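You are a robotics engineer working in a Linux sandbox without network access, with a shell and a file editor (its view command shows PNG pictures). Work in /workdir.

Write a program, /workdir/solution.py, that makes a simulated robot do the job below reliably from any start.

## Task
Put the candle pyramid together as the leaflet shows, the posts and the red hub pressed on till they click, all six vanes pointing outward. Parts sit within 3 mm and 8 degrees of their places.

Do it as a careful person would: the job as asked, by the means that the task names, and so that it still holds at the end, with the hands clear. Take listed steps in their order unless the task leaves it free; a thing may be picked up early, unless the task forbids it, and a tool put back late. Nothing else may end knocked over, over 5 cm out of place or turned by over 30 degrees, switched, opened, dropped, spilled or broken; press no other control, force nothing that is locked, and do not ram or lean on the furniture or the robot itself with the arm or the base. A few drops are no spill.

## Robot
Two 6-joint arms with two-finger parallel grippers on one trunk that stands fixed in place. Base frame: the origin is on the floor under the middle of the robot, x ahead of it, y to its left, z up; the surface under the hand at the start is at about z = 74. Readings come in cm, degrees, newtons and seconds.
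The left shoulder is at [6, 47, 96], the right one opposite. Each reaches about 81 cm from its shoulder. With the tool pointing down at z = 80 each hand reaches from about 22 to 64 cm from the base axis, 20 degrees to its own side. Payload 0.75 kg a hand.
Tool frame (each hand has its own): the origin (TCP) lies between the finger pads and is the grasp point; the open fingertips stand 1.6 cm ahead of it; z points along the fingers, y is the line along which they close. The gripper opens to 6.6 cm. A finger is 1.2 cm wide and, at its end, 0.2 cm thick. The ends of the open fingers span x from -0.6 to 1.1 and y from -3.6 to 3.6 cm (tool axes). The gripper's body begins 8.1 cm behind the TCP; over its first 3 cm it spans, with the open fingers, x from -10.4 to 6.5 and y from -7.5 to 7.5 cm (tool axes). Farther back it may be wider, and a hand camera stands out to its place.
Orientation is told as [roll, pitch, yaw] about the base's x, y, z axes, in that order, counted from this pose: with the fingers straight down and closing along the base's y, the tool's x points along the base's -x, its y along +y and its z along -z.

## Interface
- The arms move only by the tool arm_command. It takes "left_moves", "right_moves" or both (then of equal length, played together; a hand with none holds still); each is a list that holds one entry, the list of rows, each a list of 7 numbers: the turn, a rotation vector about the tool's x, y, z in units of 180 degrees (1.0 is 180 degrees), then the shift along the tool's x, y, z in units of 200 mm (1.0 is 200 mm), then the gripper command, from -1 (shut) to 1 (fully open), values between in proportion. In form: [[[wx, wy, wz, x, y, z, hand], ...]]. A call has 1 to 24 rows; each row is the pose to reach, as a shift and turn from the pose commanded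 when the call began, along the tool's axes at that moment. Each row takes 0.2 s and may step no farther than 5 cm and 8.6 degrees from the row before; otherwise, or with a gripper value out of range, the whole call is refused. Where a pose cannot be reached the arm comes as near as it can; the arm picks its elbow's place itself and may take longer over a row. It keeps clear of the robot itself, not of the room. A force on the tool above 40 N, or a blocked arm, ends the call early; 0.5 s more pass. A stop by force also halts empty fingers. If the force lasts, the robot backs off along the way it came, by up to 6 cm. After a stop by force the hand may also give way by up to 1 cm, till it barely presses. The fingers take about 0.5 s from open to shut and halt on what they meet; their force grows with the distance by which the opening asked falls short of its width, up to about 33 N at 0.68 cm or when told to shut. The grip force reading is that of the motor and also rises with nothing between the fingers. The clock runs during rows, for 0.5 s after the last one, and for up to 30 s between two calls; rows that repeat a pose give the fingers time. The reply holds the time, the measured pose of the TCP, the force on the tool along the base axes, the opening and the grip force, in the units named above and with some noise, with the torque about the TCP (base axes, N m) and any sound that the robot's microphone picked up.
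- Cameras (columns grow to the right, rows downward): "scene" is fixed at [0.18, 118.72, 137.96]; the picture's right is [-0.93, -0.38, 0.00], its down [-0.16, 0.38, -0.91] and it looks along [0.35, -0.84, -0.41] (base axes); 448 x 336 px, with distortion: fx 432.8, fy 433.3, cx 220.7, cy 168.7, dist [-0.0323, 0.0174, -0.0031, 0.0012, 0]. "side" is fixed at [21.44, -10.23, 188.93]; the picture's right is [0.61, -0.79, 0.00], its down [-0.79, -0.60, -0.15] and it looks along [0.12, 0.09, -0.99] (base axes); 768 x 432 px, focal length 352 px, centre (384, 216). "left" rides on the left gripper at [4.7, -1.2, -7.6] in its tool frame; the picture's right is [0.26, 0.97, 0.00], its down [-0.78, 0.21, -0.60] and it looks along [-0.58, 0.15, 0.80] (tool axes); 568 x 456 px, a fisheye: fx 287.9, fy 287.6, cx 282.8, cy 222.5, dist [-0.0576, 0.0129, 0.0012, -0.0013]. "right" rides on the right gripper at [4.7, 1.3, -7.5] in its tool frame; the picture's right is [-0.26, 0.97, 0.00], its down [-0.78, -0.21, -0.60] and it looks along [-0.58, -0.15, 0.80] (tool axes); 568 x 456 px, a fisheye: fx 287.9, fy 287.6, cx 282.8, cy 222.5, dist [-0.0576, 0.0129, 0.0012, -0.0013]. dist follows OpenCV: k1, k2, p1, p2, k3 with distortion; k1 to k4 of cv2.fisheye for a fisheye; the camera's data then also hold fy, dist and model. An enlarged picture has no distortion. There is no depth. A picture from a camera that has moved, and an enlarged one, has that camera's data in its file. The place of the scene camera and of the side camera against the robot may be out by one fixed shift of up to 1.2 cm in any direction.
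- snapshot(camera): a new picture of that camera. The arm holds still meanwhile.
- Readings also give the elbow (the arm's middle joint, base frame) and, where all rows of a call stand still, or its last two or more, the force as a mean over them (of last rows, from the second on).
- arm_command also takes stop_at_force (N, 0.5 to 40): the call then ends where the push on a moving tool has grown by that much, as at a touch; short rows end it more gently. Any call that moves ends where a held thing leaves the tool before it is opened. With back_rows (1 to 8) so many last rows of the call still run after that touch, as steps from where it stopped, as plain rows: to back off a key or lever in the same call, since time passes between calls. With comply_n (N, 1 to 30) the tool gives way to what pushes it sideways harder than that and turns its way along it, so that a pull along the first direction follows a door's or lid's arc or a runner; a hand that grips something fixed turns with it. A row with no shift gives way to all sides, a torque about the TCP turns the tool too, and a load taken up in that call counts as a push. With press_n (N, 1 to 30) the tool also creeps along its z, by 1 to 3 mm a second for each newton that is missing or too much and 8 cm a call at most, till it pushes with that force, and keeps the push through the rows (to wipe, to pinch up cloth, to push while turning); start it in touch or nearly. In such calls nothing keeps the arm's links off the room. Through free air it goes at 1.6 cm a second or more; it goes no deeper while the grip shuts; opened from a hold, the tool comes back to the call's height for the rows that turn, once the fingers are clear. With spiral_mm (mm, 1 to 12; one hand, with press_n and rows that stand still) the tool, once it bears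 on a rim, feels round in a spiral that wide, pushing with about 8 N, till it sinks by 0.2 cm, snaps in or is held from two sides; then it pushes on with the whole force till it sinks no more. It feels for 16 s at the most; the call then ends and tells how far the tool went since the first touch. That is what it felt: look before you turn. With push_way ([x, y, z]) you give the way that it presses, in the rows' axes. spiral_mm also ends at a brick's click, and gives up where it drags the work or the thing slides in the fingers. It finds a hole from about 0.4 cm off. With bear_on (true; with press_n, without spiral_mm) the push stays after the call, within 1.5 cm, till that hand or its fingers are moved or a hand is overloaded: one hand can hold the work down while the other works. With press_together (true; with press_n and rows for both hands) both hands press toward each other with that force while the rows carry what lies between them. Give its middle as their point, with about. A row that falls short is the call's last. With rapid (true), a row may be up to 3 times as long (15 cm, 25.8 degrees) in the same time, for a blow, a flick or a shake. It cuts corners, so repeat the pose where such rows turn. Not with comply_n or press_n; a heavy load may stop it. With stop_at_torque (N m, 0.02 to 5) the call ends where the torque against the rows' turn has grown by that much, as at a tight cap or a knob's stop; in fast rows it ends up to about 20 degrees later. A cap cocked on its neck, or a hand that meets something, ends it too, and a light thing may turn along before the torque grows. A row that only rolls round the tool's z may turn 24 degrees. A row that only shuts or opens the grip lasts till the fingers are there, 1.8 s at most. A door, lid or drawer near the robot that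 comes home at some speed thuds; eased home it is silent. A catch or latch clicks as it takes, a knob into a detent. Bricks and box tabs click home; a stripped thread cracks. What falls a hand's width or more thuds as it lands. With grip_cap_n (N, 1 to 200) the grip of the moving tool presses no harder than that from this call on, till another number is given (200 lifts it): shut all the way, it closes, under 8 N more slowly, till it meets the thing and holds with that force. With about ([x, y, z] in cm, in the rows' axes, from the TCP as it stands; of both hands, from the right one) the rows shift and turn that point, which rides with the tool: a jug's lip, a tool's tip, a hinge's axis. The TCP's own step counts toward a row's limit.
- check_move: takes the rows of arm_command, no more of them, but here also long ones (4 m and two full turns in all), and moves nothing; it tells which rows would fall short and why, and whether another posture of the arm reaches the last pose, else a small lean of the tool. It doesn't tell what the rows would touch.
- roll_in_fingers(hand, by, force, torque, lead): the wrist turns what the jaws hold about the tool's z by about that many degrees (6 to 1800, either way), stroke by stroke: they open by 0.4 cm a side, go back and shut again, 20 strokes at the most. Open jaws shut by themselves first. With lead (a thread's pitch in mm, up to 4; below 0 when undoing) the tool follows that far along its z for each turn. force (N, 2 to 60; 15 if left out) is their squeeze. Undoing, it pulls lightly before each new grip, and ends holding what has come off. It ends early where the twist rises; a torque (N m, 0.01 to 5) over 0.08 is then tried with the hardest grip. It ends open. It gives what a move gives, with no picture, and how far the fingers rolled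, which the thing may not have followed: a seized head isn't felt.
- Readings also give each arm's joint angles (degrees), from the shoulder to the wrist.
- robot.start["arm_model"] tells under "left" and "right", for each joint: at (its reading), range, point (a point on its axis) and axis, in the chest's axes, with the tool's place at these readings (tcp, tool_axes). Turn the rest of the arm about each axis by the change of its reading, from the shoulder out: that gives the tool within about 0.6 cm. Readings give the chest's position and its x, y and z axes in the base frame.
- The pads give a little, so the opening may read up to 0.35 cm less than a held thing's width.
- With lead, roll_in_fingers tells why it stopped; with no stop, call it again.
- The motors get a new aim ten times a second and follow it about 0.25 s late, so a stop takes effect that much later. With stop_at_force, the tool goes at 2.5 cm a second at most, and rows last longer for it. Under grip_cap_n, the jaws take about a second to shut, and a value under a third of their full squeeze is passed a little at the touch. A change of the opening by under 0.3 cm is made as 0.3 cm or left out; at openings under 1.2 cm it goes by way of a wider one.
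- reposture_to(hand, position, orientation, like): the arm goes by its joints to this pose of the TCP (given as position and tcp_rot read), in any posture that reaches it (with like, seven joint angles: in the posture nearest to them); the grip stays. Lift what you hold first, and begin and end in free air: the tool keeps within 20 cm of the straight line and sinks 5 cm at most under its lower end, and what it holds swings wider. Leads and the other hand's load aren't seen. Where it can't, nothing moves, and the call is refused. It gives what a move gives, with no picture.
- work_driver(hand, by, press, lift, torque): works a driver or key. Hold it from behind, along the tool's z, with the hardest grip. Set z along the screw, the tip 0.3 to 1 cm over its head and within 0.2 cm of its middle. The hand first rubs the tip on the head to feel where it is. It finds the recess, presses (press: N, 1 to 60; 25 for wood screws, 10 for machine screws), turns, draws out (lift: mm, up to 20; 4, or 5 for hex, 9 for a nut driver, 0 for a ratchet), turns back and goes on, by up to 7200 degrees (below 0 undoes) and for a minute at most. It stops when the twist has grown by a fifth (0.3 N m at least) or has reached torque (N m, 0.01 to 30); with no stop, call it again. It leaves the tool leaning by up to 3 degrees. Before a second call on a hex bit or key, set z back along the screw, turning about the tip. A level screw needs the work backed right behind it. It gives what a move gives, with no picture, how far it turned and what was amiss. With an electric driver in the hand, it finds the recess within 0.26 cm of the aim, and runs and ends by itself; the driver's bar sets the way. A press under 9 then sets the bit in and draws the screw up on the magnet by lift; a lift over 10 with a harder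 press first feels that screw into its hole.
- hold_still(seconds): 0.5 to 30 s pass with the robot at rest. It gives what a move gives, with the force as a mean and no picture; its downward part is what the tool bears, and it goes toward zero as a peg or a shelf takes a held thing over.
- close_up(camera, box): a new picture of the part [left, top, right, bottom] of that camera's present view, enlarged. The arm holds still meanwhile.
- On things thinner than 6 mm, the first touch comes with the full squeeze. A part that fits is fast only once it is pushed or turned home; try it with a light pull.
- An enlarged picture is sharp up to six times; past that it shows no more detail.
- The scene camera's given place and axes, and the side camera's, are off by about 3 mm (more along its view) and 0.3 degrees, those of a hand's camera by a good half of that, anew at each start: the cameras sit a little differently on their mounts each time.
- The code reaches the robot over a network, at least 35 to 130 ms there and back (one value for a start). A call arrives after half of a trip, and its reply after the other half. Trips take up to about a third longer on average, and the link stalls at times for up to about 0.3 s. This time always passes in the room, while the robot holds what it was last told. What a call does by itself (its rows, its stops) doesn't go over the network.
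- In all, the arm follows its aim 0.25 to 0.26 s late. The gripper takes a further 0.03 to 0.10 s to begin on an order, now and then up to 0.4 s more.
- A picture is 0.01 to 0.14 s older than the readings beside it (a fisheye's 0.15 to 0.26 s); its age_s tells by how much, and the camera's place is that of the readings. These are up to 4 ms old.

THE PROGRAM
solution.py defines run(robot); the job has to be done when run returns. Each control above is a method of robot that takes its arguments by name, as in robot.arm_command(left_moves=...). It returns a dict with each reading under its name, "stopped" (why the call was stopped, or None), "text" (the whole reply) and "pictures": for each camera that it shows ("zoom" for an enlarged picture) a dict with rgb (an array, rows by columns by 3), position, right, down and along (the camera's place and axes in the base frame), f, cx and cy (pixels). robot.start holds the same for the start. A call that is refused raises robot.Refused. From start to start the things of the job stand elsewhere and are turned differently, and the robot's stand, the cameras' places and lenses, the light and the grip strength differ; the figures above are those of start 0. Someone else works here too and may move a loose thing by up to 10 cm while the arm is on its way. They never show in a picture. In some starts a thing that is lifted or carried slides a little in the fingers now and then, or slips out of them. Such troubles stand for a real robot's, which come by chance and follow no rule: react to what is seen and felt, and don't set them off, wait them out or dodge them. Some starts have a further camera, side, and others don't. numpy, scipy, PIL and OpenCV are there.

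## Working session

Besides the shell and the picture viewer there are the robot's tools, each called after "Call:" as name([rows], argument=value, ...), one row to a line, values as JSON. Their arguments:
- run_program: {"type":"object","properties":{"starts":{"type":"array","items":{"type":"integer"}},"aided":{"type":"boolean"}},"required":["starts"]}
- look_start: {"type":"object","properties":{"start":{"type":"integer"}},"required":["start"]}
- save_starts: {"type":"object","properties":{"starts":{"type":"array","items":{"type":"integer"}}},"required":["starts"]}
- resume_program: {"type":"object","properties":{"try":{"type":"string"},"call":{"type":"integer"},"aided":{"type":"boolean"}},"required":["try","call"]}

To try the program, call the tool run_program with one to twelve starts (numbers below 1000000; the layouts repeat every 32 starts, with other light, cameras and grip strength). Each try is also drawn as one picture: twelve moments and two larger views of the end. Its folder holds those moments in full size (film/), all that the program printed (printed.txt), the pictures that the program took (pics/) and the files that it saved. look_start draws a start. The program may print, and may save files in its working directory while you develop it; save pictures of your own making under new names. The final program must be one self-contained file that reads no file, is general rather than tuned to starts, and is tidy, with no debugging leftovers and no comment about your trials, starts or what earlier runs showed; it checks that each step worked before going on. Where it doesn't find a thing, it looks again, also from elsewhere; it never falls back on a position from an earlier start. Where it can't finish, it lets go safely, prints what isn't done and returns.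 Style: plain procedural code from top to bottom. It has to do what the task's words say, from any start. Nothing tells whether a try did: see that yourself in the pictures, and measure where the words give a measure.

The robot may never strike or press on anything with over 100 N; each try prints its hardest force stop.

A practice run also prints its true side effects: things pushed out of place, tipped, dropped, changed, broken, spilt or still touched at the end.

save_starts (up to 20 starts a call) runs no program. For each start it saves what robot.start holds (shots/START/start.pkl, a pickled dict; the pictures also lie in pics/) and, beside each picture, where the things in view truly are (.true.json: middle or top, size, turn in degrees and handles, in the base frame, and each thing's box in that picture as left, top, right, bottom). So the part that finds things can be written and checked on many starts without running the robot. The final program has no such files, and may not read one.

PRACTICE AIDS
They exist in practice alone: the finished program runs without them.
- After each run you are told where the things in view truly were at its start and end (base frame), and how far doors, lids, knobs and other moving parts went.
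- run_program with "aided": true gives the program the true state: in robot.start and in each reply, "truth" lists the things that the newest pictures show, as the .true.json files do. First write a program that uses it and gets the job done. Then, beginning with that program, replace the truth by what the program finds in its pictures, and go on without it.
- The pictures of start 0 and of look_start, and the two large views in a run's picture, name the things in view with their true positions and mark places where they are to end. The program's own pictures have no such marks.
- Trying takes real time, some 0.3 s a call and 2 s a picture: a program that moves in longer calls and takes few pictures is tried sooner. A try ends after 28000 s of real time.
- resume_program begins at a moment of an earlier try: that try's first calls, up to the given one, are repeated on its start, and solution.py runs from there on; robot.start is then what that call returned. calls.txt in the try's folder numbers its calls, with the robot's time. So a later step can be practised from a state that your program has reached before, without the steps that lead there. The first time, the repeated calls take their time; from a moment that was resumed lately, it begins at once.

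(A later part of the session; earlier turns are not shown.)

```bash
cd /workdir && cat src/e_move.py src/f_calib.py src/g_room.py
```

```text
# ------------------------------------------------------------- moving an arm

FULL_OPENING = 6.6
SAG = np.array([0.0, 0.14, 0.16, 0.3, 0.3, 0.0])
DRAG = np.array([0.25, 0.55, 0.3, 0.1, 0.1, 0.1])


def new_arm(robot, side):
    arm = Record(robot=robot, side=side, shoulder=np.array(robot.start["arm_model"][side]["point"][1])
                 + robot.start["chest position"], lens=robot.start["pictures"][side], offsets=np.zeros(6),
                 signs=np.array([-1, 1, 1, -1, 1, -1]) if side == "left" else np.ones(6),
                 bias=np.zeros(6), drag=DRAG, aim=None, span=FULL_OPENING, load=None)
    take_reading(arm, robot.start)
    arm.given_mount = inv(arm.read) @ camera_pose(arm.lens)
    arm.mount = arm.given_mount
    return arm


def camera_pose(picture):
    u, _, v = np.linalg.svd(np.stack([picture["right"], picture["down"], picture["along"]], 1))
    return frame(picture["position"], u @ v)


def corrected(arm, T, q, offsets):
    """Where the tool truly is when it reads T at the joint angles q."""
    return links(arm.shoulder, q + offsets)[2] @ inv(links(arm.shoulder, q)[2]) @ T


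def take_reading(arm, reply):
    side = arm.side
    R = Rotation.from_euler("xyz", reply[side + "_tcp_rot"], degrees=True).as_matrix() @ DOWN
    arm.read = frame(reply[side + "_position"], R)
    arm.joints = np.delete(reply[side + "_joint angles"], 2) * arm.signs
    arm.pose = corrected(arm, arm.read, arm.joints, arm.offsets)
    arm.q = nearest_posture(arm, arm.pose, arm.joints + arm.offsets)
    if arm.q is None or abs(arm.q - arm.joints - arm.offsets).max() > 1:
        arm.q = arm.joints + arm.offsets
    arm.opening, arm.force = reply[side + "_opening"], np.array(reply[side + "_force"])
    arm.reply = reply


def nearest_posture(arm, T, like):
    reaching = [q for q in postures(arm.shoulder, T) if np.isfinite(q[0])]
    return min(reaching, key=lambda q: abs(q - like).max(), default=None)


def torques(arm, q, point, force):
    """The joint torques (N m) of a force at a point of the hand."""
    elbow, wrist, _, axes = links(arm.shoulder, q)
    levers = point - np.array([arm.shoulder, arm.shoulder, elbow, wrist, wrist, wrist])
    return (axes * np.cross(levers, force)).sum(1) / 100


def sag(arm, q):
    """How far the arm's weight turns each joint past its command."""
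    elbow, wrist, T, _ = links(arm.shoulder, q)
    weight = torques(arm, q, apply(T, [-1, 0, -12]), -9 * EZ)
    weight[:3] += torques(arm, q, (elbow + wrist) / 2, -7 * EZ)[:3]
    weight[:2] += torques(arm, q, (arm.shoulder + elbow) / 2, -8 * EZ)[:2]
    return SAG * weight + arm.bias


def grip_value(span):
    return float(np.clip(2 * span / FULL_OPENING - 1, -1, 1))


def anchor(arm, q=None):
    """Gives the arm a command in absolute terms, so that the commanded pose is known."""
    q = arm.q if q is None else q
    arm.aim = q - arm.offsets - sag(arm, q)
    T = links(arm.shoulder, arm.aim)[2]
    angles = Rotation.from_matrix(T[:3, :3] @ DOWN).as_euler("xyz", degrees=True)
    reply = arm.robot.reposture_to(hand=arm.side, position=T[:3, 3].tolist(), orientation=angles.tolist(),
                                   like=np.insert(arm.aim * arm.signs, 2, 0.0).tolist())
    take_reading(arm, reply)
    if reply["stopped"]:
        arm.aim = None


def send(arm, aims, span=None, **options):
    """Plays commanded joint angles, one row each. Returns why it stopped, or None."""
    arm.span = arm.span if span is None else span
    while aims:
        back, rows = inv(links(arm.shoulder, arm.aim)[2]), []
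        for aim in aims[:24]:
            step = back @ links(arm.shoulder, aim)[2]
            row = np.r_[turn_of(step) / 180, step[:3, 3] / 20]
            if rows and norm(row[:3] - rows[-1][:3]) * 180 > 8.5:
                break
            rows.append([*row.tolist(), grip_value(arm.span)])
        reply = arm.robot.arm_command(**{arm.side + "_moves": [rows]}, **options)
        take_reading(arm, reply)
        arm.aim, aims = aims[len(rows) - 1], aims[len(rows):]
        if reply["stopped"]:
            arm.aim = None
            return reply["stopped"]
    return None


def spread(arm, aims, pace):
    """The commands with rows put in between, so that no row goes farther than the pace."""
    rows, last = [], arm.aim
    for aim in aims:
        shares = np.linspace(0, 1, int(abs(aim - last).max() / 3) + 2)
        poses = [links(arm.shoulder, last + share * (aim - last))[2] for share in shares]
        lengths = np.cumsum([0] + [max(norm(B[:3, 3] - A[:3, 3]) / pace, norm(turn_of(inv(A) @ B)) / 7.6,
                                       abs(aim - last).max() * shares[1] / 10, 1e-9)
                                   for A, B in zip(poses, poses[1:])])
        marks = np.linspace(0, lengths[-1], int(lengths[-1]) + 2)[1:]
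        rows += [last + share * (aim - last) for share in np.interp(marks, lengths, shares)]
        last = aim
    return rows


def follow(arm, path, pace=3.5, rest=2, span=None, free=True, **options):
    """Moves through true joint angles, allowing for sag and friction, and learns from where it ends."""
    if arm.aim is None:
        anchor(arm)
    aims, start = [], arm.q
    pull = np.clip((arm.aim + arm.offsets + sag(arm, start) - start) / arm.drag, -1, 1)
    for last, q in zip([start, *path], path):
        pull = np.where(abs(q - last) > 0.04, np.sign(q - last), pull)
        aims.append(q - arm.offsets - sag(arm, q) + pull * arm.drag)
    rows = spread(arm, aims, pace)
    stop = send(arm, rows + rows[-1:] * rest, span, **options)
    miss = arm.q - path[-1]
    if stop or abs(miss).max() > 6:
        arm.aim = None
        return stop or "fell short"
    if free and rest:
        arm.bias = arm.bias + 0.7 * np.clip(miss, -0.5, 0.5) * (abs(arm.q - start) > 0.15)
    return None


def straight_path(arm, start, T, step=1.5):
    """Joint angles along the straight way from the posture start to T, or None."""
    A = links(arm.shoulder, start)[2]
    count = int(max(norm(T[:3, 3] - A[:3, 3]) / step, norm(turn_of(inv(A) @ T)) / (3 * step))) + 1
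    path = [start]
    for k in range(count):
        q = nearest_posture(arm, between(A, T, (k + 1) / count), path[-1])
        if q is None or abs(q - path[-1]).max() > 40:
            return None
        path.append(q)
    return path[1:]


def set_fingers(arm, span, rows=3, **options):
    if arm.aim is None:
        anchor(arm)
    return send(arm, [arm.aim] * rows, span, **options)


# --------------------------------------------------------------- taking pictures

def fisheye_pixels(lens, local):
    off = np.hypot(local[:, 0], local[:, 1])
    theta = np.arctan2(off, local[:, 2])
    bent = theta * (1 + sum(k * theta ** (2 * n + 2) for n, k in enumerate(lens["dist"])))
    return local[:, :2] * (bent / np.maximum(off, 1e-9))[:, None] * [lens["f"], lens["fy"]] + [lens["cx"], lens["cy"]]


def look(arm, points=None, margin=18):
    """An enlarged picture from the hand's camera that takes in the points."""
    size = np.array(arm.lens["rgb"].shape[1::-1])
    middle, half = np.array([size[0] / 2, 160]), 150
    if points is not None:
        pixels = fisheye_pixels(arm.lens, apply(inv(arm.pose @ arm.mount), np.atleast_2d(points)))
        low, high = (np.clip(p, [70, 0], size - [70, 60]) for p in (pixels.min(0) - margin, pixels.max(0) + margin))
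        middle, half = (low + high) / 2, np.clip((high - low).max() / 2, 40, 165)
    middle = np.clip(middle, half, size - half)
    box = np.r_[middle - half, middle + half].round().astype(int)
    picture = arm.robot.close_up(camera=arm.side, box=box.tolist())["pictures"]["zoom"]
    view = view_of(picture, np.eye(4))
    view.arm, view.joints, view.opening = arm, arm.joints, arm.opening
    view.read = camera_pose(picture) @ inv(arm.given_mount)
    locate(view)
    return view


def locate(view):
    view.tool = corrected(view.arm, view.read, view.joints, view.arm.offsets)
    view.pose = view.tool @ view.arm.mount


# ---------------------------------------------------------------- calibration

def calibrate(world):
    """Finds the joints' offsets, the cameras' seats and the base's place from all sightings of the base."""
    arms = list(world.arms.values())

    def unpack(x):
        mounts = [nudged(a.given_mount, x[12 * k + 6:12 * k + 12], a.given_mount[:3, 3]) for k, a in enumerate(arms)]
        return [x[0:6], x[12:18]], mounts, frame(x[24:27], turn(x[27] * EZ))

    def misses(x, sightings):
        offsets, mounts, base = unpack(x)
        rows = []
        for s in sightings:
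            k = arms.index(s.arm)
            T = links(s.arm.shoulder, s.joints + offsets[k])[2] @ s.tail @ mounts[k] @ s.base
            rows.append(s.weight @ np.r_[turn_of(base @ inv(T)), base[:3, 3] - T[:3, 3]])
        return np.array(rows)

    spread_of = np.r_[np.tile([1.5, 0.4, 0.5, 3, 3, 4, 0.2, 0.2, 0.2, 0.15, 0.15, 0.15], 2), 50, 50, 0.3, 100]
    usual = np.r_[np.zeros(24), world.base[:2, 3], TABLE_HEIGHT + BASE_TOP, bearing_of(world.base[:3, 0])]
    x = np.r_[world.tuning, world.base[:3, 3], usual[27]]
    for _ in range(3):
        miss = misses(x, world.sightings)
        J = np.stack([(misses(x + 0.01 * e, world.sightings) - miss) / 0.01 for e in np.eye(28)], -1)
        trust = 1 / (1 + (miss ** 2).sum(1) / max(30, 4 * np.median((miss ** 2).sum(1))))
        H = np.einsum("s,sik,sil->kl", trust, J, J) + np.diag(spread_of ** -2.0)
        x = x - np.linalg.solve(H, np.einsum("s,sik,si->k", trust, J, miss) + (x - usual) / spread_of ** 2)
    world.tuning = x[:24]
    offsets, mounts, world.base = unpack(x)
    world.table = world.base[2, 3] - BASE_TOP
    for arm, offset, mount in zip(arms, offsets, mounts):
        arm.offsets, arm.mount = offset, mount
        take_reading(arm, arm.reply)
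    return np.sqrt((misses(x, world.sightings) ** 2).mean(1))


def note_base(world, view, found):
    """Keeps a fit of the base for the calibration."""
    scatter = inv(found.info / 4 + 1e-6 * np.eye(6)) + np.diag([0.06, 0.06, 0.06, 0.02, 0.02, 0.02]) ** 2
    tail = inv(links(view.arm.shoulder, view.joints)[2]) @ view.read
    world.sightings.append(Record(arm=view.arm, joints=view.joints, tail=tail, base=inv(view.pose) @ found.pose,
                                  weight=np.linalg.cholesky(inv(scatter)).T))


# --------------------------------------------------------- keeping clear of things

FAR = 2.5


def box_corners(xs, ys, zs):
    return np.array([(x, y, z) for x in xs for y in ys for z in zs], float)


def cloud_of(bodies, spacing):
    """Points on the faces of convex bodies."""
    points = []
    for corners in bodies:
        for a, b, c in corners[ConvexHull(corners).simplices]:
            count = int(1.5 * max(norm(b - a), norm(c - b), norm(a - c)) / spacing) + 1
            u, v = np.mgrid[:count + 1, :count + 1].reshape(2, -1) / count
            points.append((a + u[:, None] * (b - a) + v[:, None] * (c - a))[u + v < 1.001])
    points = np.vstack(points)
    return points[np.unique((points / spacing).round(), axis=0, return_index=True)[1]].astype(np.float32)


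def solid(bodies, spacing):
    corners = np.vstack(bodies)
    return Record(planes=np.array([piece(c) for c in bodies], np.float32), corners=corners, low=corners.min(0),
                  high=corners.max(0), bodies=bodies, cloud=cloud_of(bodies, spacing))


def finger_corners(span):
    cuts = ((1.6, -0.5, 0.85, 0, 0.2), (-4.3, -2.7, 2.8, 0.3, 3.1), (-7, -2.7, 2.8, 0.3, 3.1))
    finger = np.vstack([box_corners((x0, x1), (span / 2 + y0, span / 2 + y1), [z]) for z, x0, x1, y0, y1 in cuts])
    return [finger, finger * [1, -1, 1]]


@lru_cache(None)
def hand_solid(span):
    """The fingers as they are, and the rest of the hand with some room around it."""
    camera_box = np.vstack([box_corners([x], (-3, 3), zs) for x, zs in ((-11.2, (-9.1, -13.2)), (-6, (-10.8, -14.2)),
                                                                        (-3, (-10.8, -13.5)))])
    return solid(finger_corners(span) + [box_corners((-2.7, 2.7), (-7.9, 7.9), (-6.7, -10.6)),
                                         box_corners((2, 6.9), (-3.1, 3.1), (-6.6, -10.3)), camera_box,
                                         box_corners((-4.3, 3.6), (-3.4, 3.4), (-8.5, -24))], 1.0)


SOLIDS = {kind: solid(S.corners, 0.6 if kind == "base" else 0.35) for kind, S in SHAPES.items()}
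STAND = cloud_of([box_corners((14, 18), (-58, 58), (74, 84))], 1.2)


def gap(body, T, cloud):
    """The distance from a solid at the pose T to the nearest point of the cloud, up to FAR."""
    local = (cloud - T[:3, 3].astype(np.float32)) @ T[:3, :3].astype(np.float32)
    local = local[((local > body.low - FAR) & (local < body.high + FAR)).all(1)]
    if not len(local):
        return FAR
    planes = body.planes.transpose(1, 0, 2)
    return min(FAR, (planes[..., :3] @ local.T + planes[..., 3:]).max(0).min())


def pose_of(part):
    if part.holder:
        return part.holder.pose @ part.grip
    return pose_of(part.parent) @ part.seat if part.parent else part.pose


def limb_points(arm, q):
    """Points along the middle of the upper arm and the forearm."""
    elbow, wrist = links(arm.shoulder, q)[:2]
    return np.vstack([np.linspace(arm.shoulder, elbow, 9), np.linspace(elbow, wrist, 9)])


def room_for(world, arm, without=()):
    """What an arm has to keep clear of."""
    clouds = [STAND, world.fixtures] + [apply(pose_of(part), SOLIDS[part.kind].cloud) for part in world.parts
                                        if part.holder is not arm and not any(part is p for p in without)]
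    other = other_arm(world, arm)
    clouds.append(apply(other.pose, hand_solid(round(other.opening, 1)).cloud))
    clouds += [limb_points(other, other.q) + 4 * way for way in np.vstack([np.eye(3), -np.eye(3)])]
    return Record(cloud=np.vstack(clouds).astype(np.float32), table=world.table)


def other_arm(world, arm):
    return world.arms["left" if arm.side == "right" else "right"]


def body_gap(room, body, T):
    return min(gap(body, T, room.cloud), (body.corners @ T[2, :3]).min() + T[2, 3] - room.table)


def arm_gap(room, arm, q, span, load=None):
    """How far the forearm, the hand and what it holds stay from everything else."""
    elbow, wrist, T, _ = links(arm.shoulder, q)
    least = body_gap(room, hand_solid(round(span, 1)), T)
    if load and least > 0:
        least = min(least, body_gap(room, SOLIDS[load.kind], T @ load.grip))
    if least > 0:
        way, off = unit(elbow - wrist).astype(np.float32), room.cloud - wrist.astype(np.float32)
        along = off @ way
        near = np.einsum("ij,ij->i", off, off) - along ** 2 + (along - np.clip(along, 0, FOREARM)) ** 2
        least = min(least, np.sqrt(max(near.min(), 0)) - 4.5)
    return least


def travel(arm, q0, q1):
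    """About how far any point of the hand goes between two postures."""
    return norm((q1 - q0) * [1.0, 1.0, 0.8, 0.35, 0.38, 0.25])


def route(world, arm, goal, span):
    """Postures that lead clear of everything to the goal, or None."""
    room = room_for(world, arm)
    ends = [arm.q, goal]
    end_gaps = [arm_gap(room, arm, q, span, arm.load) for q in ends]

    def free(q):
        wanted = min([2.0] + [g - 0.15 + 0.25 * travel(arm, q, end) for g, end in zip(end_gaps, ends)])
        return arm_gap(room, arm, q, span, arm.load) >= wanted

    def passable(q0, q1):
        shares = np.linspace(0, 1, int(travel(arm, q0, q1) / 1.5) + 3)[1:-1]
        return all(free(q0 + share * (q1 - q0)) for share in world.chance.permutation(shares))

    nodes, lengths = list(ends), {}
    for batch in range(6):
        for end in ends:
            T = links(arm.shoulder, end)[2]
            for up, back in ((4, 0), (9, 0), (16, 3), (24, 6), (0, 5), (3, 10), (10, 12)):
                shift = up * EZ - back * T[:3, 2] + world.chance.normal(0, 2 * batch, 3)
                q = nearest_posture(arm, shifted(T, shift) @ spin(world.chance.normal(0, 8 * batch, 3)), end)
                if q is not None and free(q):
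                    nodes.append(q)
        while True:
            table = [[lengths.get((min(i, k), max(i, k)), travel(arm, a, b) + 6) for k, b in enumerate(nodes)]
                     for i, a in enumerate(nodes)]
            total, before = dijkstra(table, indices=0, return_predecessors=True)
            if not np.isfinite(total[1]):
                break
            chain = [1]
            while chain[0]:
                chain.insert(0, before[chain[0]])
            legs = [leg for leg in map(tuple, np.sort([chain[:-1], chain[1:]], 0).T) if leg not in lengths]
            for i, k in legs:
                lengths[i, k] = table[i][k] if passable(nodes[i], nodes[k]) else np.inf
                if np.isinf(lengths[i, k]):
                    break
            else:
                return [nodes[k] for k in chain[1:]]
    return None
```

```bash
cd /workdir && cat src/h_plan.py src/i_see.py src/j_act.py v/dev.py v/exp8.py v/run8.py
```

```text
# ------------------------------------------------------------ choosing grasps

def pinches(point, closing, toward, leans, width, cost=0.0, depth=0.0, final=True):
    """Grasps on a point that lies depth ahead of the TCP, leaning about the closing line."""
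    grasps = []
    for lean in leans:
        z = turn(lean * np.asarray(closing)) @ toward
        for y in (closing, -closing):
            x = np.cross(y, z)
            T = frame(point - depth * z - 0.1 * x, np.stack([x, y, z], 1))
            grasps.append(Record(pose=T, width=width, cost=cost + 0.8 * (x[2] > 0.2), final=final))
    return grasps


def upright_pinches(spots, leans):
    return [g for height, width, cost, depth in spots for g in pinches(height * EZ, EY, -EZ, leans, width, cost, depth)]


def vane_pinches():
    normal, across = PITCH[:3, 2], PITCH[:3, 1]
    grasps = pinches(1.05 * EZ, EY, -EZ, range(-60, 61, 15), 1.2, 0, 0.8)
    grasps += pinches(-0.65 * EZ, EX, EZ, range(-135, 136, 15), 0.66, 0.5, 1.3, False)
    grasps += pinches(0.38 * EZ, EZ, EX, range(-150, 151, 15), 3.2, 1.0, 1.3, False)
    for along, out in ((4.5, 0.4), (6.8, 1.0)):
        for sign in (1, -1):
            point = along * EX + 1.18 * EZ - sign * out * across
            grasps += pinches(point, normal, sign * across, sign * np.arange(-45, 91, 15), 0.25, 0.3, 0.6, False)
    return grasps


LEANS = (0, 15, 25, 35, 45, 55, 65, 75, 85, 95, 110, 130, 150, 180)
GRASPS = {
    "turntable": upright_pinches([(13.5, 0.5, 0, 0), (10, 0.5, 0.2, 0), (3.6, 1.6, 1, 0.8)], LEANS),
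    "tree": upright_pinches([(2.7, 2.3, 0, 0), (2.7, 2.3, 0.6, 0.9), (4.1, 1.7, 1, 0.7)], LEANS),
    "post": upright_pinches([(9.3, 1.6, 0, 0), (6.5, 1.6, 0, 0), (12.4, 1.8, 0.6, 0), (4.3, 1.6, 0.5, 0),
                             (9.3, 1.6, 1, 1.0), (4.3, 1.6, 1.2, 1.0), (12.4, 1.8, 1.4, 0.9)], LEANS),
    "crown": [g for along in (3.3, 5) for g in pinches(along * EX + 0.55 * EZ, EY, -EZ, range(-180, 180, 10), 2.4, 0, 1.3)],
    "hub": upright_pinches([(2.35, 2.2, 0, 0.9)], LEANS[:7]),
    "vane": vane_pinches(),
    "candle": upright_pinches([(4.6, 1.35, 0, 0), (4.8, 1.35, 0.7, 1.1), (1.3, 1.35, 1.2, 1.1)], LEANS),
}
SPINS = {"turntable": 15, "tree": 15, "post": 15, "crown": 120, "hub": 15, "vane": 360, "candle": 10}
HOVER = {"turntable": 2.4, "tree": 2.0, "post": 2.4, "crown": 6.3, "hub": 2.2, "vane": 2.2, "candle": 2.5}
BACK = 5.0


def spins(kind):
    return np.array([spin(a * EZ) for a in range(0, 360, SPINS[kind])])


def open_span(width, room=2.0):
    return min(width + room, FULL_OPENING)


def backed(T, distance):
    return shifted(T, -distance * T[:3, 2])


def stance_cost(room, arm, q, span, rise):
    """What it costs in nearness to things to come in along the fingers to q, and to rise from there."""
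    T, cost = links(arm.shoulder, q)[2], 0.0
    for pose, wanted in ((T, 0.7), (backed(T, BACK / 2), 1.2), (backed(T, BACK), 1.8), (shifted(T, rise * EZ), 1.2)):
        near = nearest_posture(arm, pose, q)
        if near is None or abs(near - q).max() > 45 or abs(near[4]) < 8 or near[2] < 18:
            return np.inf
        least = arm_gap(room, arm, near, span)
        if least < 0.03:
            return np.inf
        cost += 1.5 * max(1 - least / wanted, 0) ** 2
    return cost


def best_stance(room, arm, poses, span, rise, limit=np.inf):
    """The cheapest of the tool poses, with its posture and cost."""
    q, strain = easiest_postures(arm.shoulder, poses)
    best = Record(cost=np.inf)
    for k in np.argsort(strain):
        if strain[k] >= min(best.cost, limit):
            break
        cost = strain[k] + stance_cost(room, arm, q[k], span, rise)
        if cost < best.cost:
            best = Record(cost=cost, pose=poses[k], q=q[k], index=k)
    return best


for kind, grasps in GRASPS.items():
    grasps[:] = [g for g in grasps if all(
        gap(hand_solid(round(open_span(g.width, 1.2), 1)), backed(g.pose, back), SOLIDS[kind].cloud) > 0.1
        for back in (0, 1.5, 3))]


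# ------------------------------------------------------- seeing known parts

def blockers(world, views, part):
    """The pieces of the hands and of other things that may hide the part from the views."""
    things = [(hand_solid(round(arm.opening, 1)), arm.pose, 2 if any(v.arm is arm for v in views) else None)
              for arm in world.arms.values()]
    things += [(SOLIDS[p.kind], pose_of(p), None) for p in world.parts if p is not part]
    target, pieces = apply(pose_of(part), SOLIDS[part.kind].corners), [np.zeros((0, SIDES + 4, 4))]
    for body, T, count in things:
        for view in views:
            box, pixels = project(view, target), project(view, apply(T, body.corners))
            if np.all(pixels.max(0) > box.min(0) - 20) and np.all(pixels.min(0) < box.max(0) + 20):
                pieces.append(body.planes[:count] @ inv(T))
                break
    return np.concatenate(pieces)


def look_at(arm, *parts):
    return look(arm, np.vstack([apply(pose_of(p), SOLIDS[p.kind].corners) for p in parts]), 25)


def refit(world, views, part, slack, search=0.0, axes=np.eye(3)):
    """Fits a part near its believed pose; with search, also where its colours show up to that far off."""
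    S, T, others = SHAPES[part.kind], pose_of(part), blockers(world, views, part)
    best = fit(views, S, T, slack, T, MIDDLES[part.kind], (18, 12, 8, 5, 3, 2), others, axes)
    if search:
        start = slide(views[0], S, T, search, others)
        if norm(apply(start, MIDDLES[part.kind]) - apply(best.pose, MIDDLES[part.kind])) > 0.1:
            found = fit(views, S, start, slack, start, MIDDLES[part.kind], (18, 12, 8, 5, 3, 2), others, axes)
            best = found if found.score > best.score + 0.02 else best
    return best


# ------------------------------------------------------------- getting around

SIGHT = unit([-0.26, 0, 0.96])
VIEW_TURNS = np.array([tool_turn(tilt, heading) for tilt in (-10, 5, 20, 35, 50, 62, 74) for heading in range(-180, 180, 12)])


def go(world, arm, goal, span=None):
    """Takes the arm round everything to a posture. Where the wrist is straight, it goes by its joints."""
    span = arm.span if span is None else span
    path = route(world, arm, goal, max(span, arm.opening) if not arm.load else arm.opening)
    if path is None:
        return False
    pending = []
    for a, b in zip([arm.q, *path], path):
        steps = np.linspace(a, b, 60)
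        straight = np.flatnonzero(abs(steps[:, 4]) < 8)
        if len(straight):
            entry, way_out = steps[max(straight[0] - 1, 0)], steps[min(straight[-1] + 1, 59)]
            if straight[0] and follow(arm, pending + [entry], rest=0, span=span):
                return False
            for q in np.linspace(entry, way_out, int(travel(arm, entry, way_out) / 15) + 2)[1:]:
                anchor(arm, q)
            pending = []
        pending.append(b)
    return not follow(arm, pending, span=span)


def glide(arm, T, pace=1.5, **options):
    """Moves the tool straight to T."""
    path = straight_path(arm, arm.q, T)
    return "out of reach" if path is None else follow(arm, path, pace, **options)


def park(world, arm):
    T = frame([28, 1.05 * arm.shoulder[1], 107], tool_turn(0, 0))
    goal = easiest_postures(arm.shoulder, T)[0]
    return travel(arm, arm.q, goal) < 3 or go(world, arm, goal)


def viewpoint(world, arm, points, distances=(15, 20, 27), unlike=(), shown=()):
    """A posture from which the arm's camera sees the points, from another side than the given ways."""
    focus, room = points.mean(0), room_for(world, arm)
    sights = np.tile(VIEW_TURNS @ SIGHT, (len(distances), 1))
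    eyes = focus - sights * np.repeat(distances, len(VIEW_TURNS))[:, None]
    poses = np.tile(np.eye(4), (len(eyes), 1, 1))
    poses[:, :3, :3] = np.tile(VIEW_TURNS, (len(distances), 1, 1))
    poses[:, :3, 3] = eyes - poses[:, :3, :3] @ arm.mount[:3, 3]
    q, costs = easiest_postures(arm.shoulder, poses)
    costs = 0.5 * costs + norm(eyes - focus, axis=1) / 8 + 2 * sights[:, 2] ** 4
    costs += np.nan_to_num(norm(q - arm.q, axis=1)) / 200 + sum(3 * (sights @ unit(way)) ** 2 for way in unlike)
    other = other_arm(world, arm)
    pieces = np.concatenate([hand_solid(round(other.opening, 1)).planes @ inv(other.pose)]
                            + [SOLIDS[p.kind].planes @ inv(pose_of(p)) for p in world.parts if p not in shown])
    best, goal = np.inf, None
    for k in np.argsort(costs):
        if costs[k] >= best:
            break
        cost = costs[k] + 6 * hidden(points, eyes[k], pieces).mean()
        if cost < best and arm_gap(room, arm, q[k], FULL_OPENING, arm.load) > 2.2:
            best, goal = cost, q[k]
    return goal
np.set_printoptions(precision=2,suppress=True,linewidth=200)
import pickle as _pk, time as _tm, os as _os, re as _re
class Trace:
    def __init__(s,robot,n=0): s._r=robot; s.start=robot.start; s.Refused=robot.Refused; s.n=n; s.t=0; s.last=None
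    def __getattr__(s,name):
        f=getattr(s._r,name)
        def g(**k):
            s.n+=1; r=f(**k); s.t=r.get('time_s',s.t); s.last=r
            extra=[l for l in r.get('text','').split('\n') if _re.search('click|thud|crack|sound|heard|slid|left the',l)]
            if r.get('stopped') or extra: print('   [%d] %s STOP=%s %s'%(s.n,name,r.get('stopped'),extra))
            return r
        return g
DBG=Record(n=0,moves=[],robot=None)
def say(*a): print('[%d %.0fs]'%(DBG.robot.n,DBG.robot.t),*a,flush=True)
def snap(tag,view,items=()):
    im=np.clip(view.rgb,0,255).astype(np.uint8)[:,:,::-1].copy()
    for S,T in items:
        E=seen_edges(view,S,T,most=1500)
        for p in E.pixels.round().astype(int): im[p[1]:p[1]+2,p[0]:p[0]+1]=(255,60,255)
    DBG.n+=1; cv2.putText(im,'%d %s'%(DBG.n,tag),(4,20),0,0.65,(0,255,255),2); cv2.imwrite('d%03d_%s.jpg'%(DBG.n,tag.split()[0]),im,[1,88])
_follow=follow
def follow(arm,path,pace=3.5,rest=2,span=None,free=True,**k):
    q0,b0=arm.q,arm.bias; s=_follow(arm,path,pace,rest,span,free,**k)
    if not s and rest and free: DBG.moves.append((arm.side,q0,np.array(path),arm.aim,arm.q,arm.offsets,b0,arm.load is not None))
    if s: say('follow:',s,arm.q-path[-1])
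    return s
def save(world,name):
    arms=list(world.arms.values()); keep=[(a.robot,a.reply) for a in arms]; r=world.robot
    for a in arms: a.robot=None; a.reply=None
    world.robot=None
    ids={}; 
    class P(_pk.Pickler):
        def reducer_override(s,o):
            if isinstance(o,Record): return (__import__('argparse').Namespace,(),o.__dict__)
            return NotImplemented
    with open(name+'.pkl','wb') as f: P(f).dump((world,r.n))
    for a,(x,y) in zip(arms,keep): a.robot,a.reply=x,y
    world.robot=r; _pk.dump(DBG.moves,open('moves.pkl','wb')); say('saved',name)
def restore(robot,path):
    class U(_pk.Unpickler):
        def find_class(s,m,n): return Record if n=='Namespace' else super().find_class(m,n)
    world,n=U(open(path,'rb')).load(); robot=DBG.robot=world.robot=Trace(robot,n)
    for a in world.arms.values(): a.robot=robot; take_reading(a,robot.start); a.aim=None
    return world
def part_at(kind,T): return Record(kind=kind,pose=T,parent=None,holder=None)
def vane_at(c,y,t):
    R=turn(y*EZ)@turn(-t*EX); return part_at('vane',frame(c-R@[3.9,0,0.6],R))
def world0(robot):
    robot=DBG.robot=Trace(robot)
    W=Record(robot=robot,arms={s:new_arm(robot,s) for s in ('left','right')},table=74.0,chance=np.random.default_rng(0))
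    tun,B=_pk.load(open('/workdir/v/cal.pkl','rb'))[0]
    for k,a in enumerate(W.arms.values()): a.offsets=tun[12*k:12*k+6]; a.mount=nudged(a.given_mount,tun[12*k+6:12*k+12],a.given_mount[:3,3]); take_reading(a,robot.start)
    W.fixtures=cloud_of([np.array([[64,-14,74],[64,26,74],[80,-14,74],[80,26,74],[80,-14,98],[80,26,98.]])],1.2)
    W.parts=[part_at('base',B),part_at('turntable',frame([55,23.2,75.8],turn(30*EZ)))]+[part_at('tree',frame([*p,75])) for p in ((29.5,32.2),(40.9,40.5),(40.3,27.7))]
    W.parts+=[part_at('post',frame([36,y,75.7])) for y in (41.7,36.2,30.7)]+[part_at('crown',frame([53.7,41,74],turn(-38*EZ))),part_at('hub',frame([28.6,-15.3,74]))]
    W.parts+=[part_at('candle',frame([33.5,y,74.4])) for y in (-26.3,-31.8,-37.3)]
    W.parts+=[vane_at(*a) for a in (([49.1,-29.4,75.4],-108,33),([44.6,-16.3,75.1],153,78),([49,-40.6,75.1],-92,76),([37.3,-45.5,75.1],-57,76),([65.6,-26.7,75.1],-35,76),([69.6,-38.9,75.1],-92,76))]
    return W
def goals_of(parent,seats,kind): return np.array([pose_of(parent)@s@r for s in seats for r in spins(kind)])
def plan(W,arm,part,parent,seats):
    t=_tm.time(); room=room_for(W,arm,[part]); best=Record(cost=np.inf); here=pose_of(part)@spins(part.kind); there=goals_of(parent,seats,part.kind)
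    gs=[g for g in GRASPS[part.kind] if g.final]; low=[g.cost+sum(easiest_postures(arm.shoulder,p@g.pose)[1].min() for p in (here,there)) for g in gs]
    for k in np.argsort(low):
        if low[k]>=best.cost: break
        g=gs[k]; a=best_stance(room,arm,here@g.pose,open_span(g.width),3,best.cost-g.cost)
        if np.isinf(a.cost): continue
        b=best_stance(room,arm,there@g.pose,open_span(g.width,1),HOVER[part.kind],best.cost-g.cost-a.cost)
        if g.cost+a.cost+b.cost<best.cost: best=Record(cost=g.cost+a.cost+b.cost,grasp=g,a=a,b=b)
    if np.isfinite(best.cost): say('plan',part.kind,'%.2f+%.2f+%.2f'%(best.grasp.cost,best.a.cost,best.b.cost),'z',best.a.pose[:3,2],best.b.pose[:3,2],'G',best.grasp.pose[:3,3],'%.1fs'%(_tm.time()-t))
    else: say('no plan',part.kind)
    return best
def settle(arm,T,tol=0.1):
    for i in range(3):
        if norm(T[:3,3]-arm.pose[:3,3])<tol: break
        glide(arm,T)
    return (arm.pose[:3,3]-T[:3,3])
def pick(W,arm,part,grasp,st):
    span=open_span(grasp.width); G=inv(part.pose)@st.pose
    if not go(W,arm,nearest_posture(arm,backed(st.pose,BACK),st.q),span): say('no route'); return False
    v=look_at(arm,part); old=part.pose
    if part.kind in('turntable','hub','crown'):
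        fs=[]
        for y in range(0,120 if part.kind!='hub' else 60,15): part.pose=old@spin(y*EZ); fs.append((refit(W,[v],part,(3,3,15,1,1,0.3),2),y))
        f,y=max(fs,key=lambda f:f[0].score); part.pose=f.pose
        G=inv(frame(f.pose[:3,3]))@shifted(st.pose,f.pose[:3,3]-old[:3,3]); G=inv(f.pose)@frame(f.pose[:3,3])@G
    else: f=refit(W,[v],part,(3,3,3,1,1,0.3),2); part.pose=f.pose
    say('pre',round(f.score,2),f.pose[:3,3]-old[:3,3]); snap('pre',v,[(SHAPES[part.kind],part.pose)])
    glide(arm,backed(part.pose@G,1.5)); v2=look_at(arm,part); old=part.pose; f=refit(W,[v,v2],part,(3,3,3,1,1,0.3)); part.pose=f.pose
    say('pre2',round(f.score,2),f.pose[:3,3]-old[:3,3])
    T=part.pose@G; glide(arm,T,0.8); e0=arm.pose[:3,3]-T[:3,3]; say('at',e0,settle(arm,T,0.15))
    set_fingers(arm,0,5); part.grip=inv(arm.pose)@part.pose; part.grip[1,3]-=apply(part.grip,apply(G,[0,0,0]))[1]; part.holder=arm; arm.load=part
    glide(arm,shifted(arm.pose,3.5*EZ),1.0,free=False); held(W,arm,part,[look_at(arm,part)]); return True
def held(W,arm,part,views,tag='held'):
    f=refit(W,views,part,(5,10,5,0.4,0.15,0.4),0.8,arm.pose[:3,:3]); D=inv(arm.pose)@f.pose@inv(part.grip); part.grip=inv(arm.pose)@f.pose
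    say(tag,'open',arm.opening,'score',round(f.score,2),f.count,'turn',turn_of(D),'shift',D[:3,3])
    for v in views: snap(tag,v,[(SHAPES[part.kind],f.pose)]+([(SHAPES[W.target.kind],pose_of(W.target))] if tag!='held' else []))
    return f
def set_pose(part,T):
    if part.parent: part.seat=inv(pose_of(part.parent))@T
    else: part.pose=T
def measure(W,arm,part,parent,seat,watcher,tag):
    W.target=parent; hole=apply(pose_of(parent)@seat,[[3,3,0],[-3,-3,0],[3,-3,0],[-3,3,0]])
    pts=np.vstack([apply(pose_of(part),SOLIDS[part.kind].corners),hole,apply(pose_of(parent),SOLIDS[parent.kind].corners)])
    v=look(arm,pts,15); old=pose_of(parent); f=refit(W,[v],parent,(1,1,5,0.5,0.5,0.3),1); set_pose(parent,f.pose); D=inv(old)@f.pose
    say(tag,'parent',round(f.score,2),f.count,turn_of(D),D[:3,3]); views=[v]
    f1=refit(W,views,part,(5,10,5,0.4,0.15,0.4),0,arm.pose[:3,:3]); own=inv(pose_of(parent)@seat)@f1.pose
    if watcher:
        w=look(watcher,pts,15); g=refit(W,[w],parent,(2,2,3,0.6,0.6,0.6),1.5); w.pose=f.pose@inv(g.pose)@w.pose; views.append(w); D=inv(f.pose)@g.pose; say('  watcher',round(g.score,2),turn_of(D),D[:3,3])
    held(W,arm,part,views,tag); E=inv(pose_of(parent)@seat)@pose_of(part); R=(pose_of(parent)@seat)[:3,:3]
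    say('  rel',R@E[:3,3],'turn',R@turn_of(E),'own only',R@own[:3,3],'F',arm.force); return E
def insert(W,arm,part,parent,seats,press=0.3,watch=True,offset=(0,0,0),depth=1.3):
    kind=part.kind; room=room_for(W,arm); goals=goals_of(parent,seats,kind); w=max(arm.opening,0.5)+0.2
    st=best_stance(room,arm,goals@inv(part.grip),open_span(w,1),HOVER[kind])
    if np.isinf(st.cost): say('no stance'); return
    seat=inv(pose_of(parent))@goals[st.index]; tool=lambda h,o=(0,0,0): pose_of(parent)@seat@frame(h*EZ)@inv(part.grip)+np.pad(np.array(o)[:,None],((0,1),(3,0)))
    if not go(W,arm,nearest_posture(arm,tool(HOVER[kind]+1.0),st.q)): say('no route'); return
    glide(arm,tool(HOVER[kind]),0.8); watcher=None
    if watch:
        watcher=other_arm(W,arm); c=apply(pose_of(parent)@seat,[[0,0,0.3],[0,0,1],[0,0,2],[1,0,1],[-1,0,1],[0,1,1],[0,-1,1]])
        q=viewpoint(W,watcher,c,unlike=[c[0]-(arm.pose@arm.mount)[:3,3]],shown=[part,parent]); 
        if q is None or not go(W,watcher,q): say('no watcher'); watcher=None
    measure(W,arm,part,parent,seat,watcher,'hover')
    T=tool(HOVER[kind]-0.6,offset); glide(arm,T,0.6); say('above',arm.pose[:3,3]-T[:3,3],settle(arm,T,0.12))
    for h in ([depth+0.4] if kind=='crown' else [])+[depth-0.5,-press]:
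        T=tool(h,offset); s=glide(arm,T,0.4,free=False); say('down',h,s,arm.pose[:3,3]-T[:3,3]); measure(W,arm,part,parent,seat,watcher,'down')
    part.parent,part.seat,part.holder,arm.load=parent,inv(pose_of(parent))@pose_of(part),None,None
    set_fingers(arm,open_span(w,1.2),4); glide(arm,backed(arm.pose,BACK),1.0); W.target=parent
    v=look_at(watcher or arm,part,parent); g=refit(W,[v],parent,(2,2,5,0.6,0.6,0.6),1.5); v.pose=pose_of(parent)@inv(g.pose)@v.pose; f=refit(W,[v],part,(3,3,5,.3,.3,.5),1); E=inv(pose_of(parent)@seat)@f.pose
    say('after',round(f.score,2),E[:3,3],turn_of(E)); snap('after',v,[(SHAPES[kind],f.pose),(SHAPES[parent.kind],pose_of(parent))]); set_pose(part,f.pose)
    if watcher: park(W,watcher)
def job(W,arm,part,parent,seats,**k):
    park(W,other_arm(W,arm)); p=plan(W,arm,part,parent,seats)
    if np.isfinite(p.cost) and pick(W,arm,part,p.grasp,p.a): insert(W,arm,part,parent,seats,**k)
def ring(r,z,n,first=0): return [spin((first+360*k/n)*EZ)@frame([r,0,z]) for k in range(n)]
def run(robot):
    W=world0(robot); L,R=W.arms.values(); P=W.parts; base,tt=P[:2]
    job(W,L,tt,base,[frame(0.4*EZ)],depth=1.4); save(W,'c1')
    s=ring(3.3,DISC_TOP,3); k=int(np.argmin([norm(apply(pose_of(tt),x[:3,3])-L.shoulder) for x in s]))
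    job(W,L,P[4],tt,[s[k]],depth=1.0); save(W,'c2')
    job(W,L,P[5],base,ring(7.2,0,3)[1:2],press=0.9); save(W,'c3')
```

```bash
cd /workdir; cat v/run9.py; cat devv.py; cat build.py; cat v/truth.py; cat runs/014_start0/printed.txt
```

```text
def run(robot):
    rng=np.random.default_rng(1); log=[]
    a=new_arm(robot,'left'); anchor(a); T0=frame([46,10,103],tool_turn(35,-40)); q0=easiest_postures(a.shoulder,T0)[0]
    follow(a,[q0]); base=a.aim
    def rep(aim):
        T=links(a.shoulder,aim)[2]; ang=Rotation.from_matrix(T[:3,:3]@DOWN).as_euler('xyz',degrees=True)
        take_reading(a,robot.reposture_to(hand='left',position=T[:3,3].tolist(),orientation=ang.tolist(),like=np.insert(aim*a.signs,2,0.).tolist())); a.aim=aim
    low=nearest_posture(a,shifted(links(a.shoulder,base)[2],-1.2*EZ),base)
    for mode in ('rep','rows0','rows5','slow','force'):
        out=[]
        for i in range(8):
            rep(base); 
            if mode=='rep': rep(low); send(a,[a.aim]*2)
            if mode=='rows0': send(a,[low]); send(a,[a.aim]*2)
            if mode=='rows5': send(a,[low]*6)
            if mode=='slow': send(a,[base+(low-base)*(k+1)/20 for k in range(20)]+[low]*2)
            if mode=='force': send(a,[low]*3,stop_at_force=35)
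            out.append(np.r_[a.pose[:3,3],a.q])
        out=np.array(out); print(mode,'mean',out.mean(0)-np.r_[T0[:3,3],q0],'std',out.std(0))
    out=[]
    for i in range(8):
        rep(base); send(a,[a.aim]*2); p0=a.pose; q1=a.q; R=links(a.shoulder,base)[2][:3,:3]
        send(a,[base]*2,press_n=4,push_way=(R.T@-EZ).tolist()); out.append(np.r_[a.pose[:3,3]-p0[:3,3],a.q-q1]); print(out[-1],a.reply['time_s'])
    print(a.reply['text'])
import sys; sys.path.insert(0,'/workdir')
import build; S=build.load()
from S import *
import pickle,time
np.set_printoptions(precision=2,suppress=True,linewidth=170)
def campose(p):
    R=np.stack([p['right'],p['down'],p['along']],1); u,_,v=np.linalg.svd(R); return frame(p['position'],u@v)
def draw(view,items,scale=1):
    im=np.clip(view.rgb,0,255).astype(np.uint8)[:,:,::-1].copy()
    if scale!=1: im=cv2.resize(im,None,fx=scale,fy=scale,interpolation=cv2.INTER_CUBIC)
    for it in items:
        E=seen_edges(view,it[0],it[1],most=2000)
        for p,k in zip(E.pixels,E.kinds):
            u,v=((p+0.5)*scale-0.5).round().astype(int); im[v,u]=it[2] if len(it)>2 else [(255,0,255),(255,255,0),(0,255,0)][k]
    return im
def grid(ims,cols,out='v/a.png',w=None):
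    if w: ims=[cv2.resize(i,(w,int(i.shape[0]*w/i.shape[1])),interpolation=cv2.INTER_AREA) for i in ims]
    h=max(i.shape[0] for i in ims); ww=max(i.shape[1] for i in ims)
    ims=[cv2.copyMakeBorder(i,0,h-i.shape[0],0,ww-i.shape[1],cv2.BORDER_CONSTANT) for i in ims]
    while len(ims)%cols: ims.append(np.zeros_like(ims[0]))
    cv2.imwrite('/workdir/'+out,np.vstack([np.hstack(ims[i:i+cols]) for i in range(0,len(ims),cols)]))
def refine_params(make,p,free,items,rounds=2,reach=4,slack=(20,20,20,5,5,5),sig=0.3):
    """items: list of [views, T]; Gauss-Newton on shape parameters and poses together"""
    p=dict(p); p0=dict(p)
    for it in range(rounds):
        M=make(**p); Ms=[make(**{**p,k:p[k]+1e-4}) for k in free]
        H=np.diag([1/(sig*(30 if k.startswith('deg') else 1))**2 for k in free]); g=H@np.array([p0[k]-p[k] for k in free]); sc=[]
        for item in items:
            views,T=item[:2]; sl=item[2] if len(item)>2 else slack
            r=fit(views,M,T,sl,reaches=(reach,reach,3)); item[1]=T=r.pose; sc.append(r.score)
            A=np.zeros((len(free)+6,)*2); b=np.zeros(len(free)+6)
            for view in views:
                E=seen_edges(view,M,T,most=3000); off,st=match_edges(view,E,reach); eye=apply(inv(T),view.pose[:3,3])
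                J=pixel_jacobian(view,apply(T,E.points),E.normals,T[:3,3]); base=outline(M,eye); cols=[]
                for m in Ms:
                    o=outline(m,eye)
                    if len(o)!=len(base):
                        from scipy.spatial import cKDTree
                        d,i=cKDTree(o[:,:3]).query(E.points); P=np.where((d<2e-3)[:,None],o[i,:3],E.points)
                    else: P=o[E.index,:3]
                    cols.append(((project(view,apply(T,P))-E.pixels)*E.normals).sum(1)/1e-4)
                J=np.hstack([np.array(cols).T,J]); w=st/(1+(off/(reach/2))**2)**2/4
                A+=J.T@(J*w[:,None]); b+=J.T@(w*off)
            n=len(free); A[n:,n:]+=np.diag(1/np.array(sl,float)**2); K=A[:n,n:]@inv(A[n:,n:])
            H+=A[:n,:n]-K@A[n:,:n]; g+=b[:n]-K@b[n:]
        d=np.linalg.solve(H,g)
        for k,x in zip(free,d): p[k]+=x
    sd=np.sqrt(np.diag(inv(H)))
    print('score %.2f min %.2f'%(np.mean(sc),min(sc)),' '.join('%s=%.3f(%.3f)'%(k,p[k],s) for k,s in zip(free,sd)))
    return p
import glob,sys
def source(upto='zzz'):
    fs=sorted(glob.glob('/workdir/src/*.py'),key=lambda f:f.split('/')[-1].split('_')[0])
    return ''.join(open(f).read() for f in fs if f.split('/')[-1]<upto)
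def load(upto='zzz'):
    import types
    m=types.ModuleType('S'); src=source(upto); open('/tmp/S_src.py','w').write(src)
    exec(compile(src,'/tmp/S_src.py','exec'),m.__dict__); sys.modules['S']=m; return m
if __name__=='__main__':
    src=source()
    for f in sys.argv[1:]: src+='\n\n'+open(f).read()
    open('/workdir/solution.py','w').write(src); print(len(src.splitlines()),'lines')
import json,glob,numpy as np
def truth(n):
    out={}
    for f in glob.glob(f'shots/{n}/pics/*.true.json'):
        d=json.load(open(f))
        for t in (d if isinstance(d,list) else d['things']): out[(t['name'],tuple(t['centre']))]=t
    return list(out.values())
if __name__=='__main__':
  for n in range(16):
    T=truth(n); d=lambda t:min(np.hypot(t['centre'][0]-6,t['centre'][1]-s) for s in (47,-47))
    b=[t for t in T if 'base' in t['name']][0]
    print(n,'base',b['centre'][:2],b['yaw'],'|',' '.join('%s(%d,%d)d%d t%d'%(t['name'].split()[-1][:2],*t['centre'][:2],d(t),t['tilt']) for t in T if (d(t)>62 or t['tilt'] not in (0,76) and not 70<t['tilt']<82) and 'base' not in t['name']), '|',{k:sum(k in t['name'] for t in T) for k in ('vane','tree','candle','post','hub')}.values().__repr__()[12:-1])
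[2 5s] plan turntable 0.00+0.00+0.00 z [ 0.22 -0.13 -0.97] [ 0.16 -0.2  -0.97] G [-0.1   0.   13.53] 0.0s
[5 8s] pre 0.79 [-0.12  0.32 -0.14]
[7 11s] pre2 0.78 [-0.    0.01 -0.02]
[10 15s] at [-0.02  0.05 -0.15] [-0.02 -0.01 -0.09]
[13 19s] held open 0.37 score 0.85 308 turn [-0.32 -1.09 -1.26] shift [-0.02 -0.09 -0.02]
[19 30s] hover parent 0.81 359 [0.04 0.03 0.01] [-0.01  0.01  0.05]
[20 30s]   watcher 0.79 [-0.05 -0.21 -0.15] [ 0.08 -0.04 -0.11]
[20 30s] hover open 0.37 score 0.73 569 turn [ 0.29  0.65 -0.22] shift [0.02 0.   0.1 ]
[20 30s]   rel [-0.25 -0.23  2.29] turn [ 0.13  0.77 -0.  ] own only [-0.23 -0.24  2.21] F [ 2.2 -0.6  2.6]
[23 34s] above [ 0.03  0.02 -0.52] [ 0.05  0.02 -0.07]
[24 37s] down 0.8999999999999999 None [-0.01 -0.12  0.34]
[25 37s] down parent 0.77 364 [ 0.13 -0.06  0.07] [0.01 0.01 0.  ]
[26 37s]   watcher 0.76 [-0.16 -0.15 -0.2 ] [ 0.09 -0.04 -0.1 ]
[26 37s] down open 0.37 score 0.75 570 turn [-0.07 -0.65 -0.02] shift [-0.06  0.04 -0.19]
[26 37s]   rel [ 0.19 -0.27  1.44] turn [-0.89 -0.69 -0.22] own only [ 0.21 -0.28  1.37] F [ 0.3 -1.3  0.6]
[27 39s] down -0.3 None [ 0.31 -0.31  1.73]
[28 39s] down parent 0.82 321 [-0.12  0.09 -0.08] [-0.    0.01 -0.02]
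[29 39s]   watcher 0.76 [-0.06 -0.25 -0.2 ] [ 0.09 -0.05 -0.08]
[29 39s] down open 0.37 score 0.74 567 turn [-0.02  1.57  0.06] shift [-0.   -0.03  0.  ]
[29 39s]   rel [ 0.38 -0.52  1.45] turn [-0.6  -0.46  0.04] own only [ 0.39 -0.52  1.39] F [-4.4  4.7  5.5]
[32 44s] after 0.59 [ 0.18 -0.62  1.45] [-0.31  0.32  0.03]
[35 51s] saved c1
[35 51s] plan tree 0.00+0.58+0.44 z [ 0.21  0.79 -0.57] [ 0.76 -0.31 -0.57] G [-0.06  0.    2.78] 0.5s
[35 51s] no route
[35 51s] saved c2
[35 51s] plan post 0.00+0.05+0.01 z [ 0.  0. -1.] [-0.  0. -1.] G [0.1 0.  9.3] 0.1s
[35 51s] no route
[35 51s] saved c3
```

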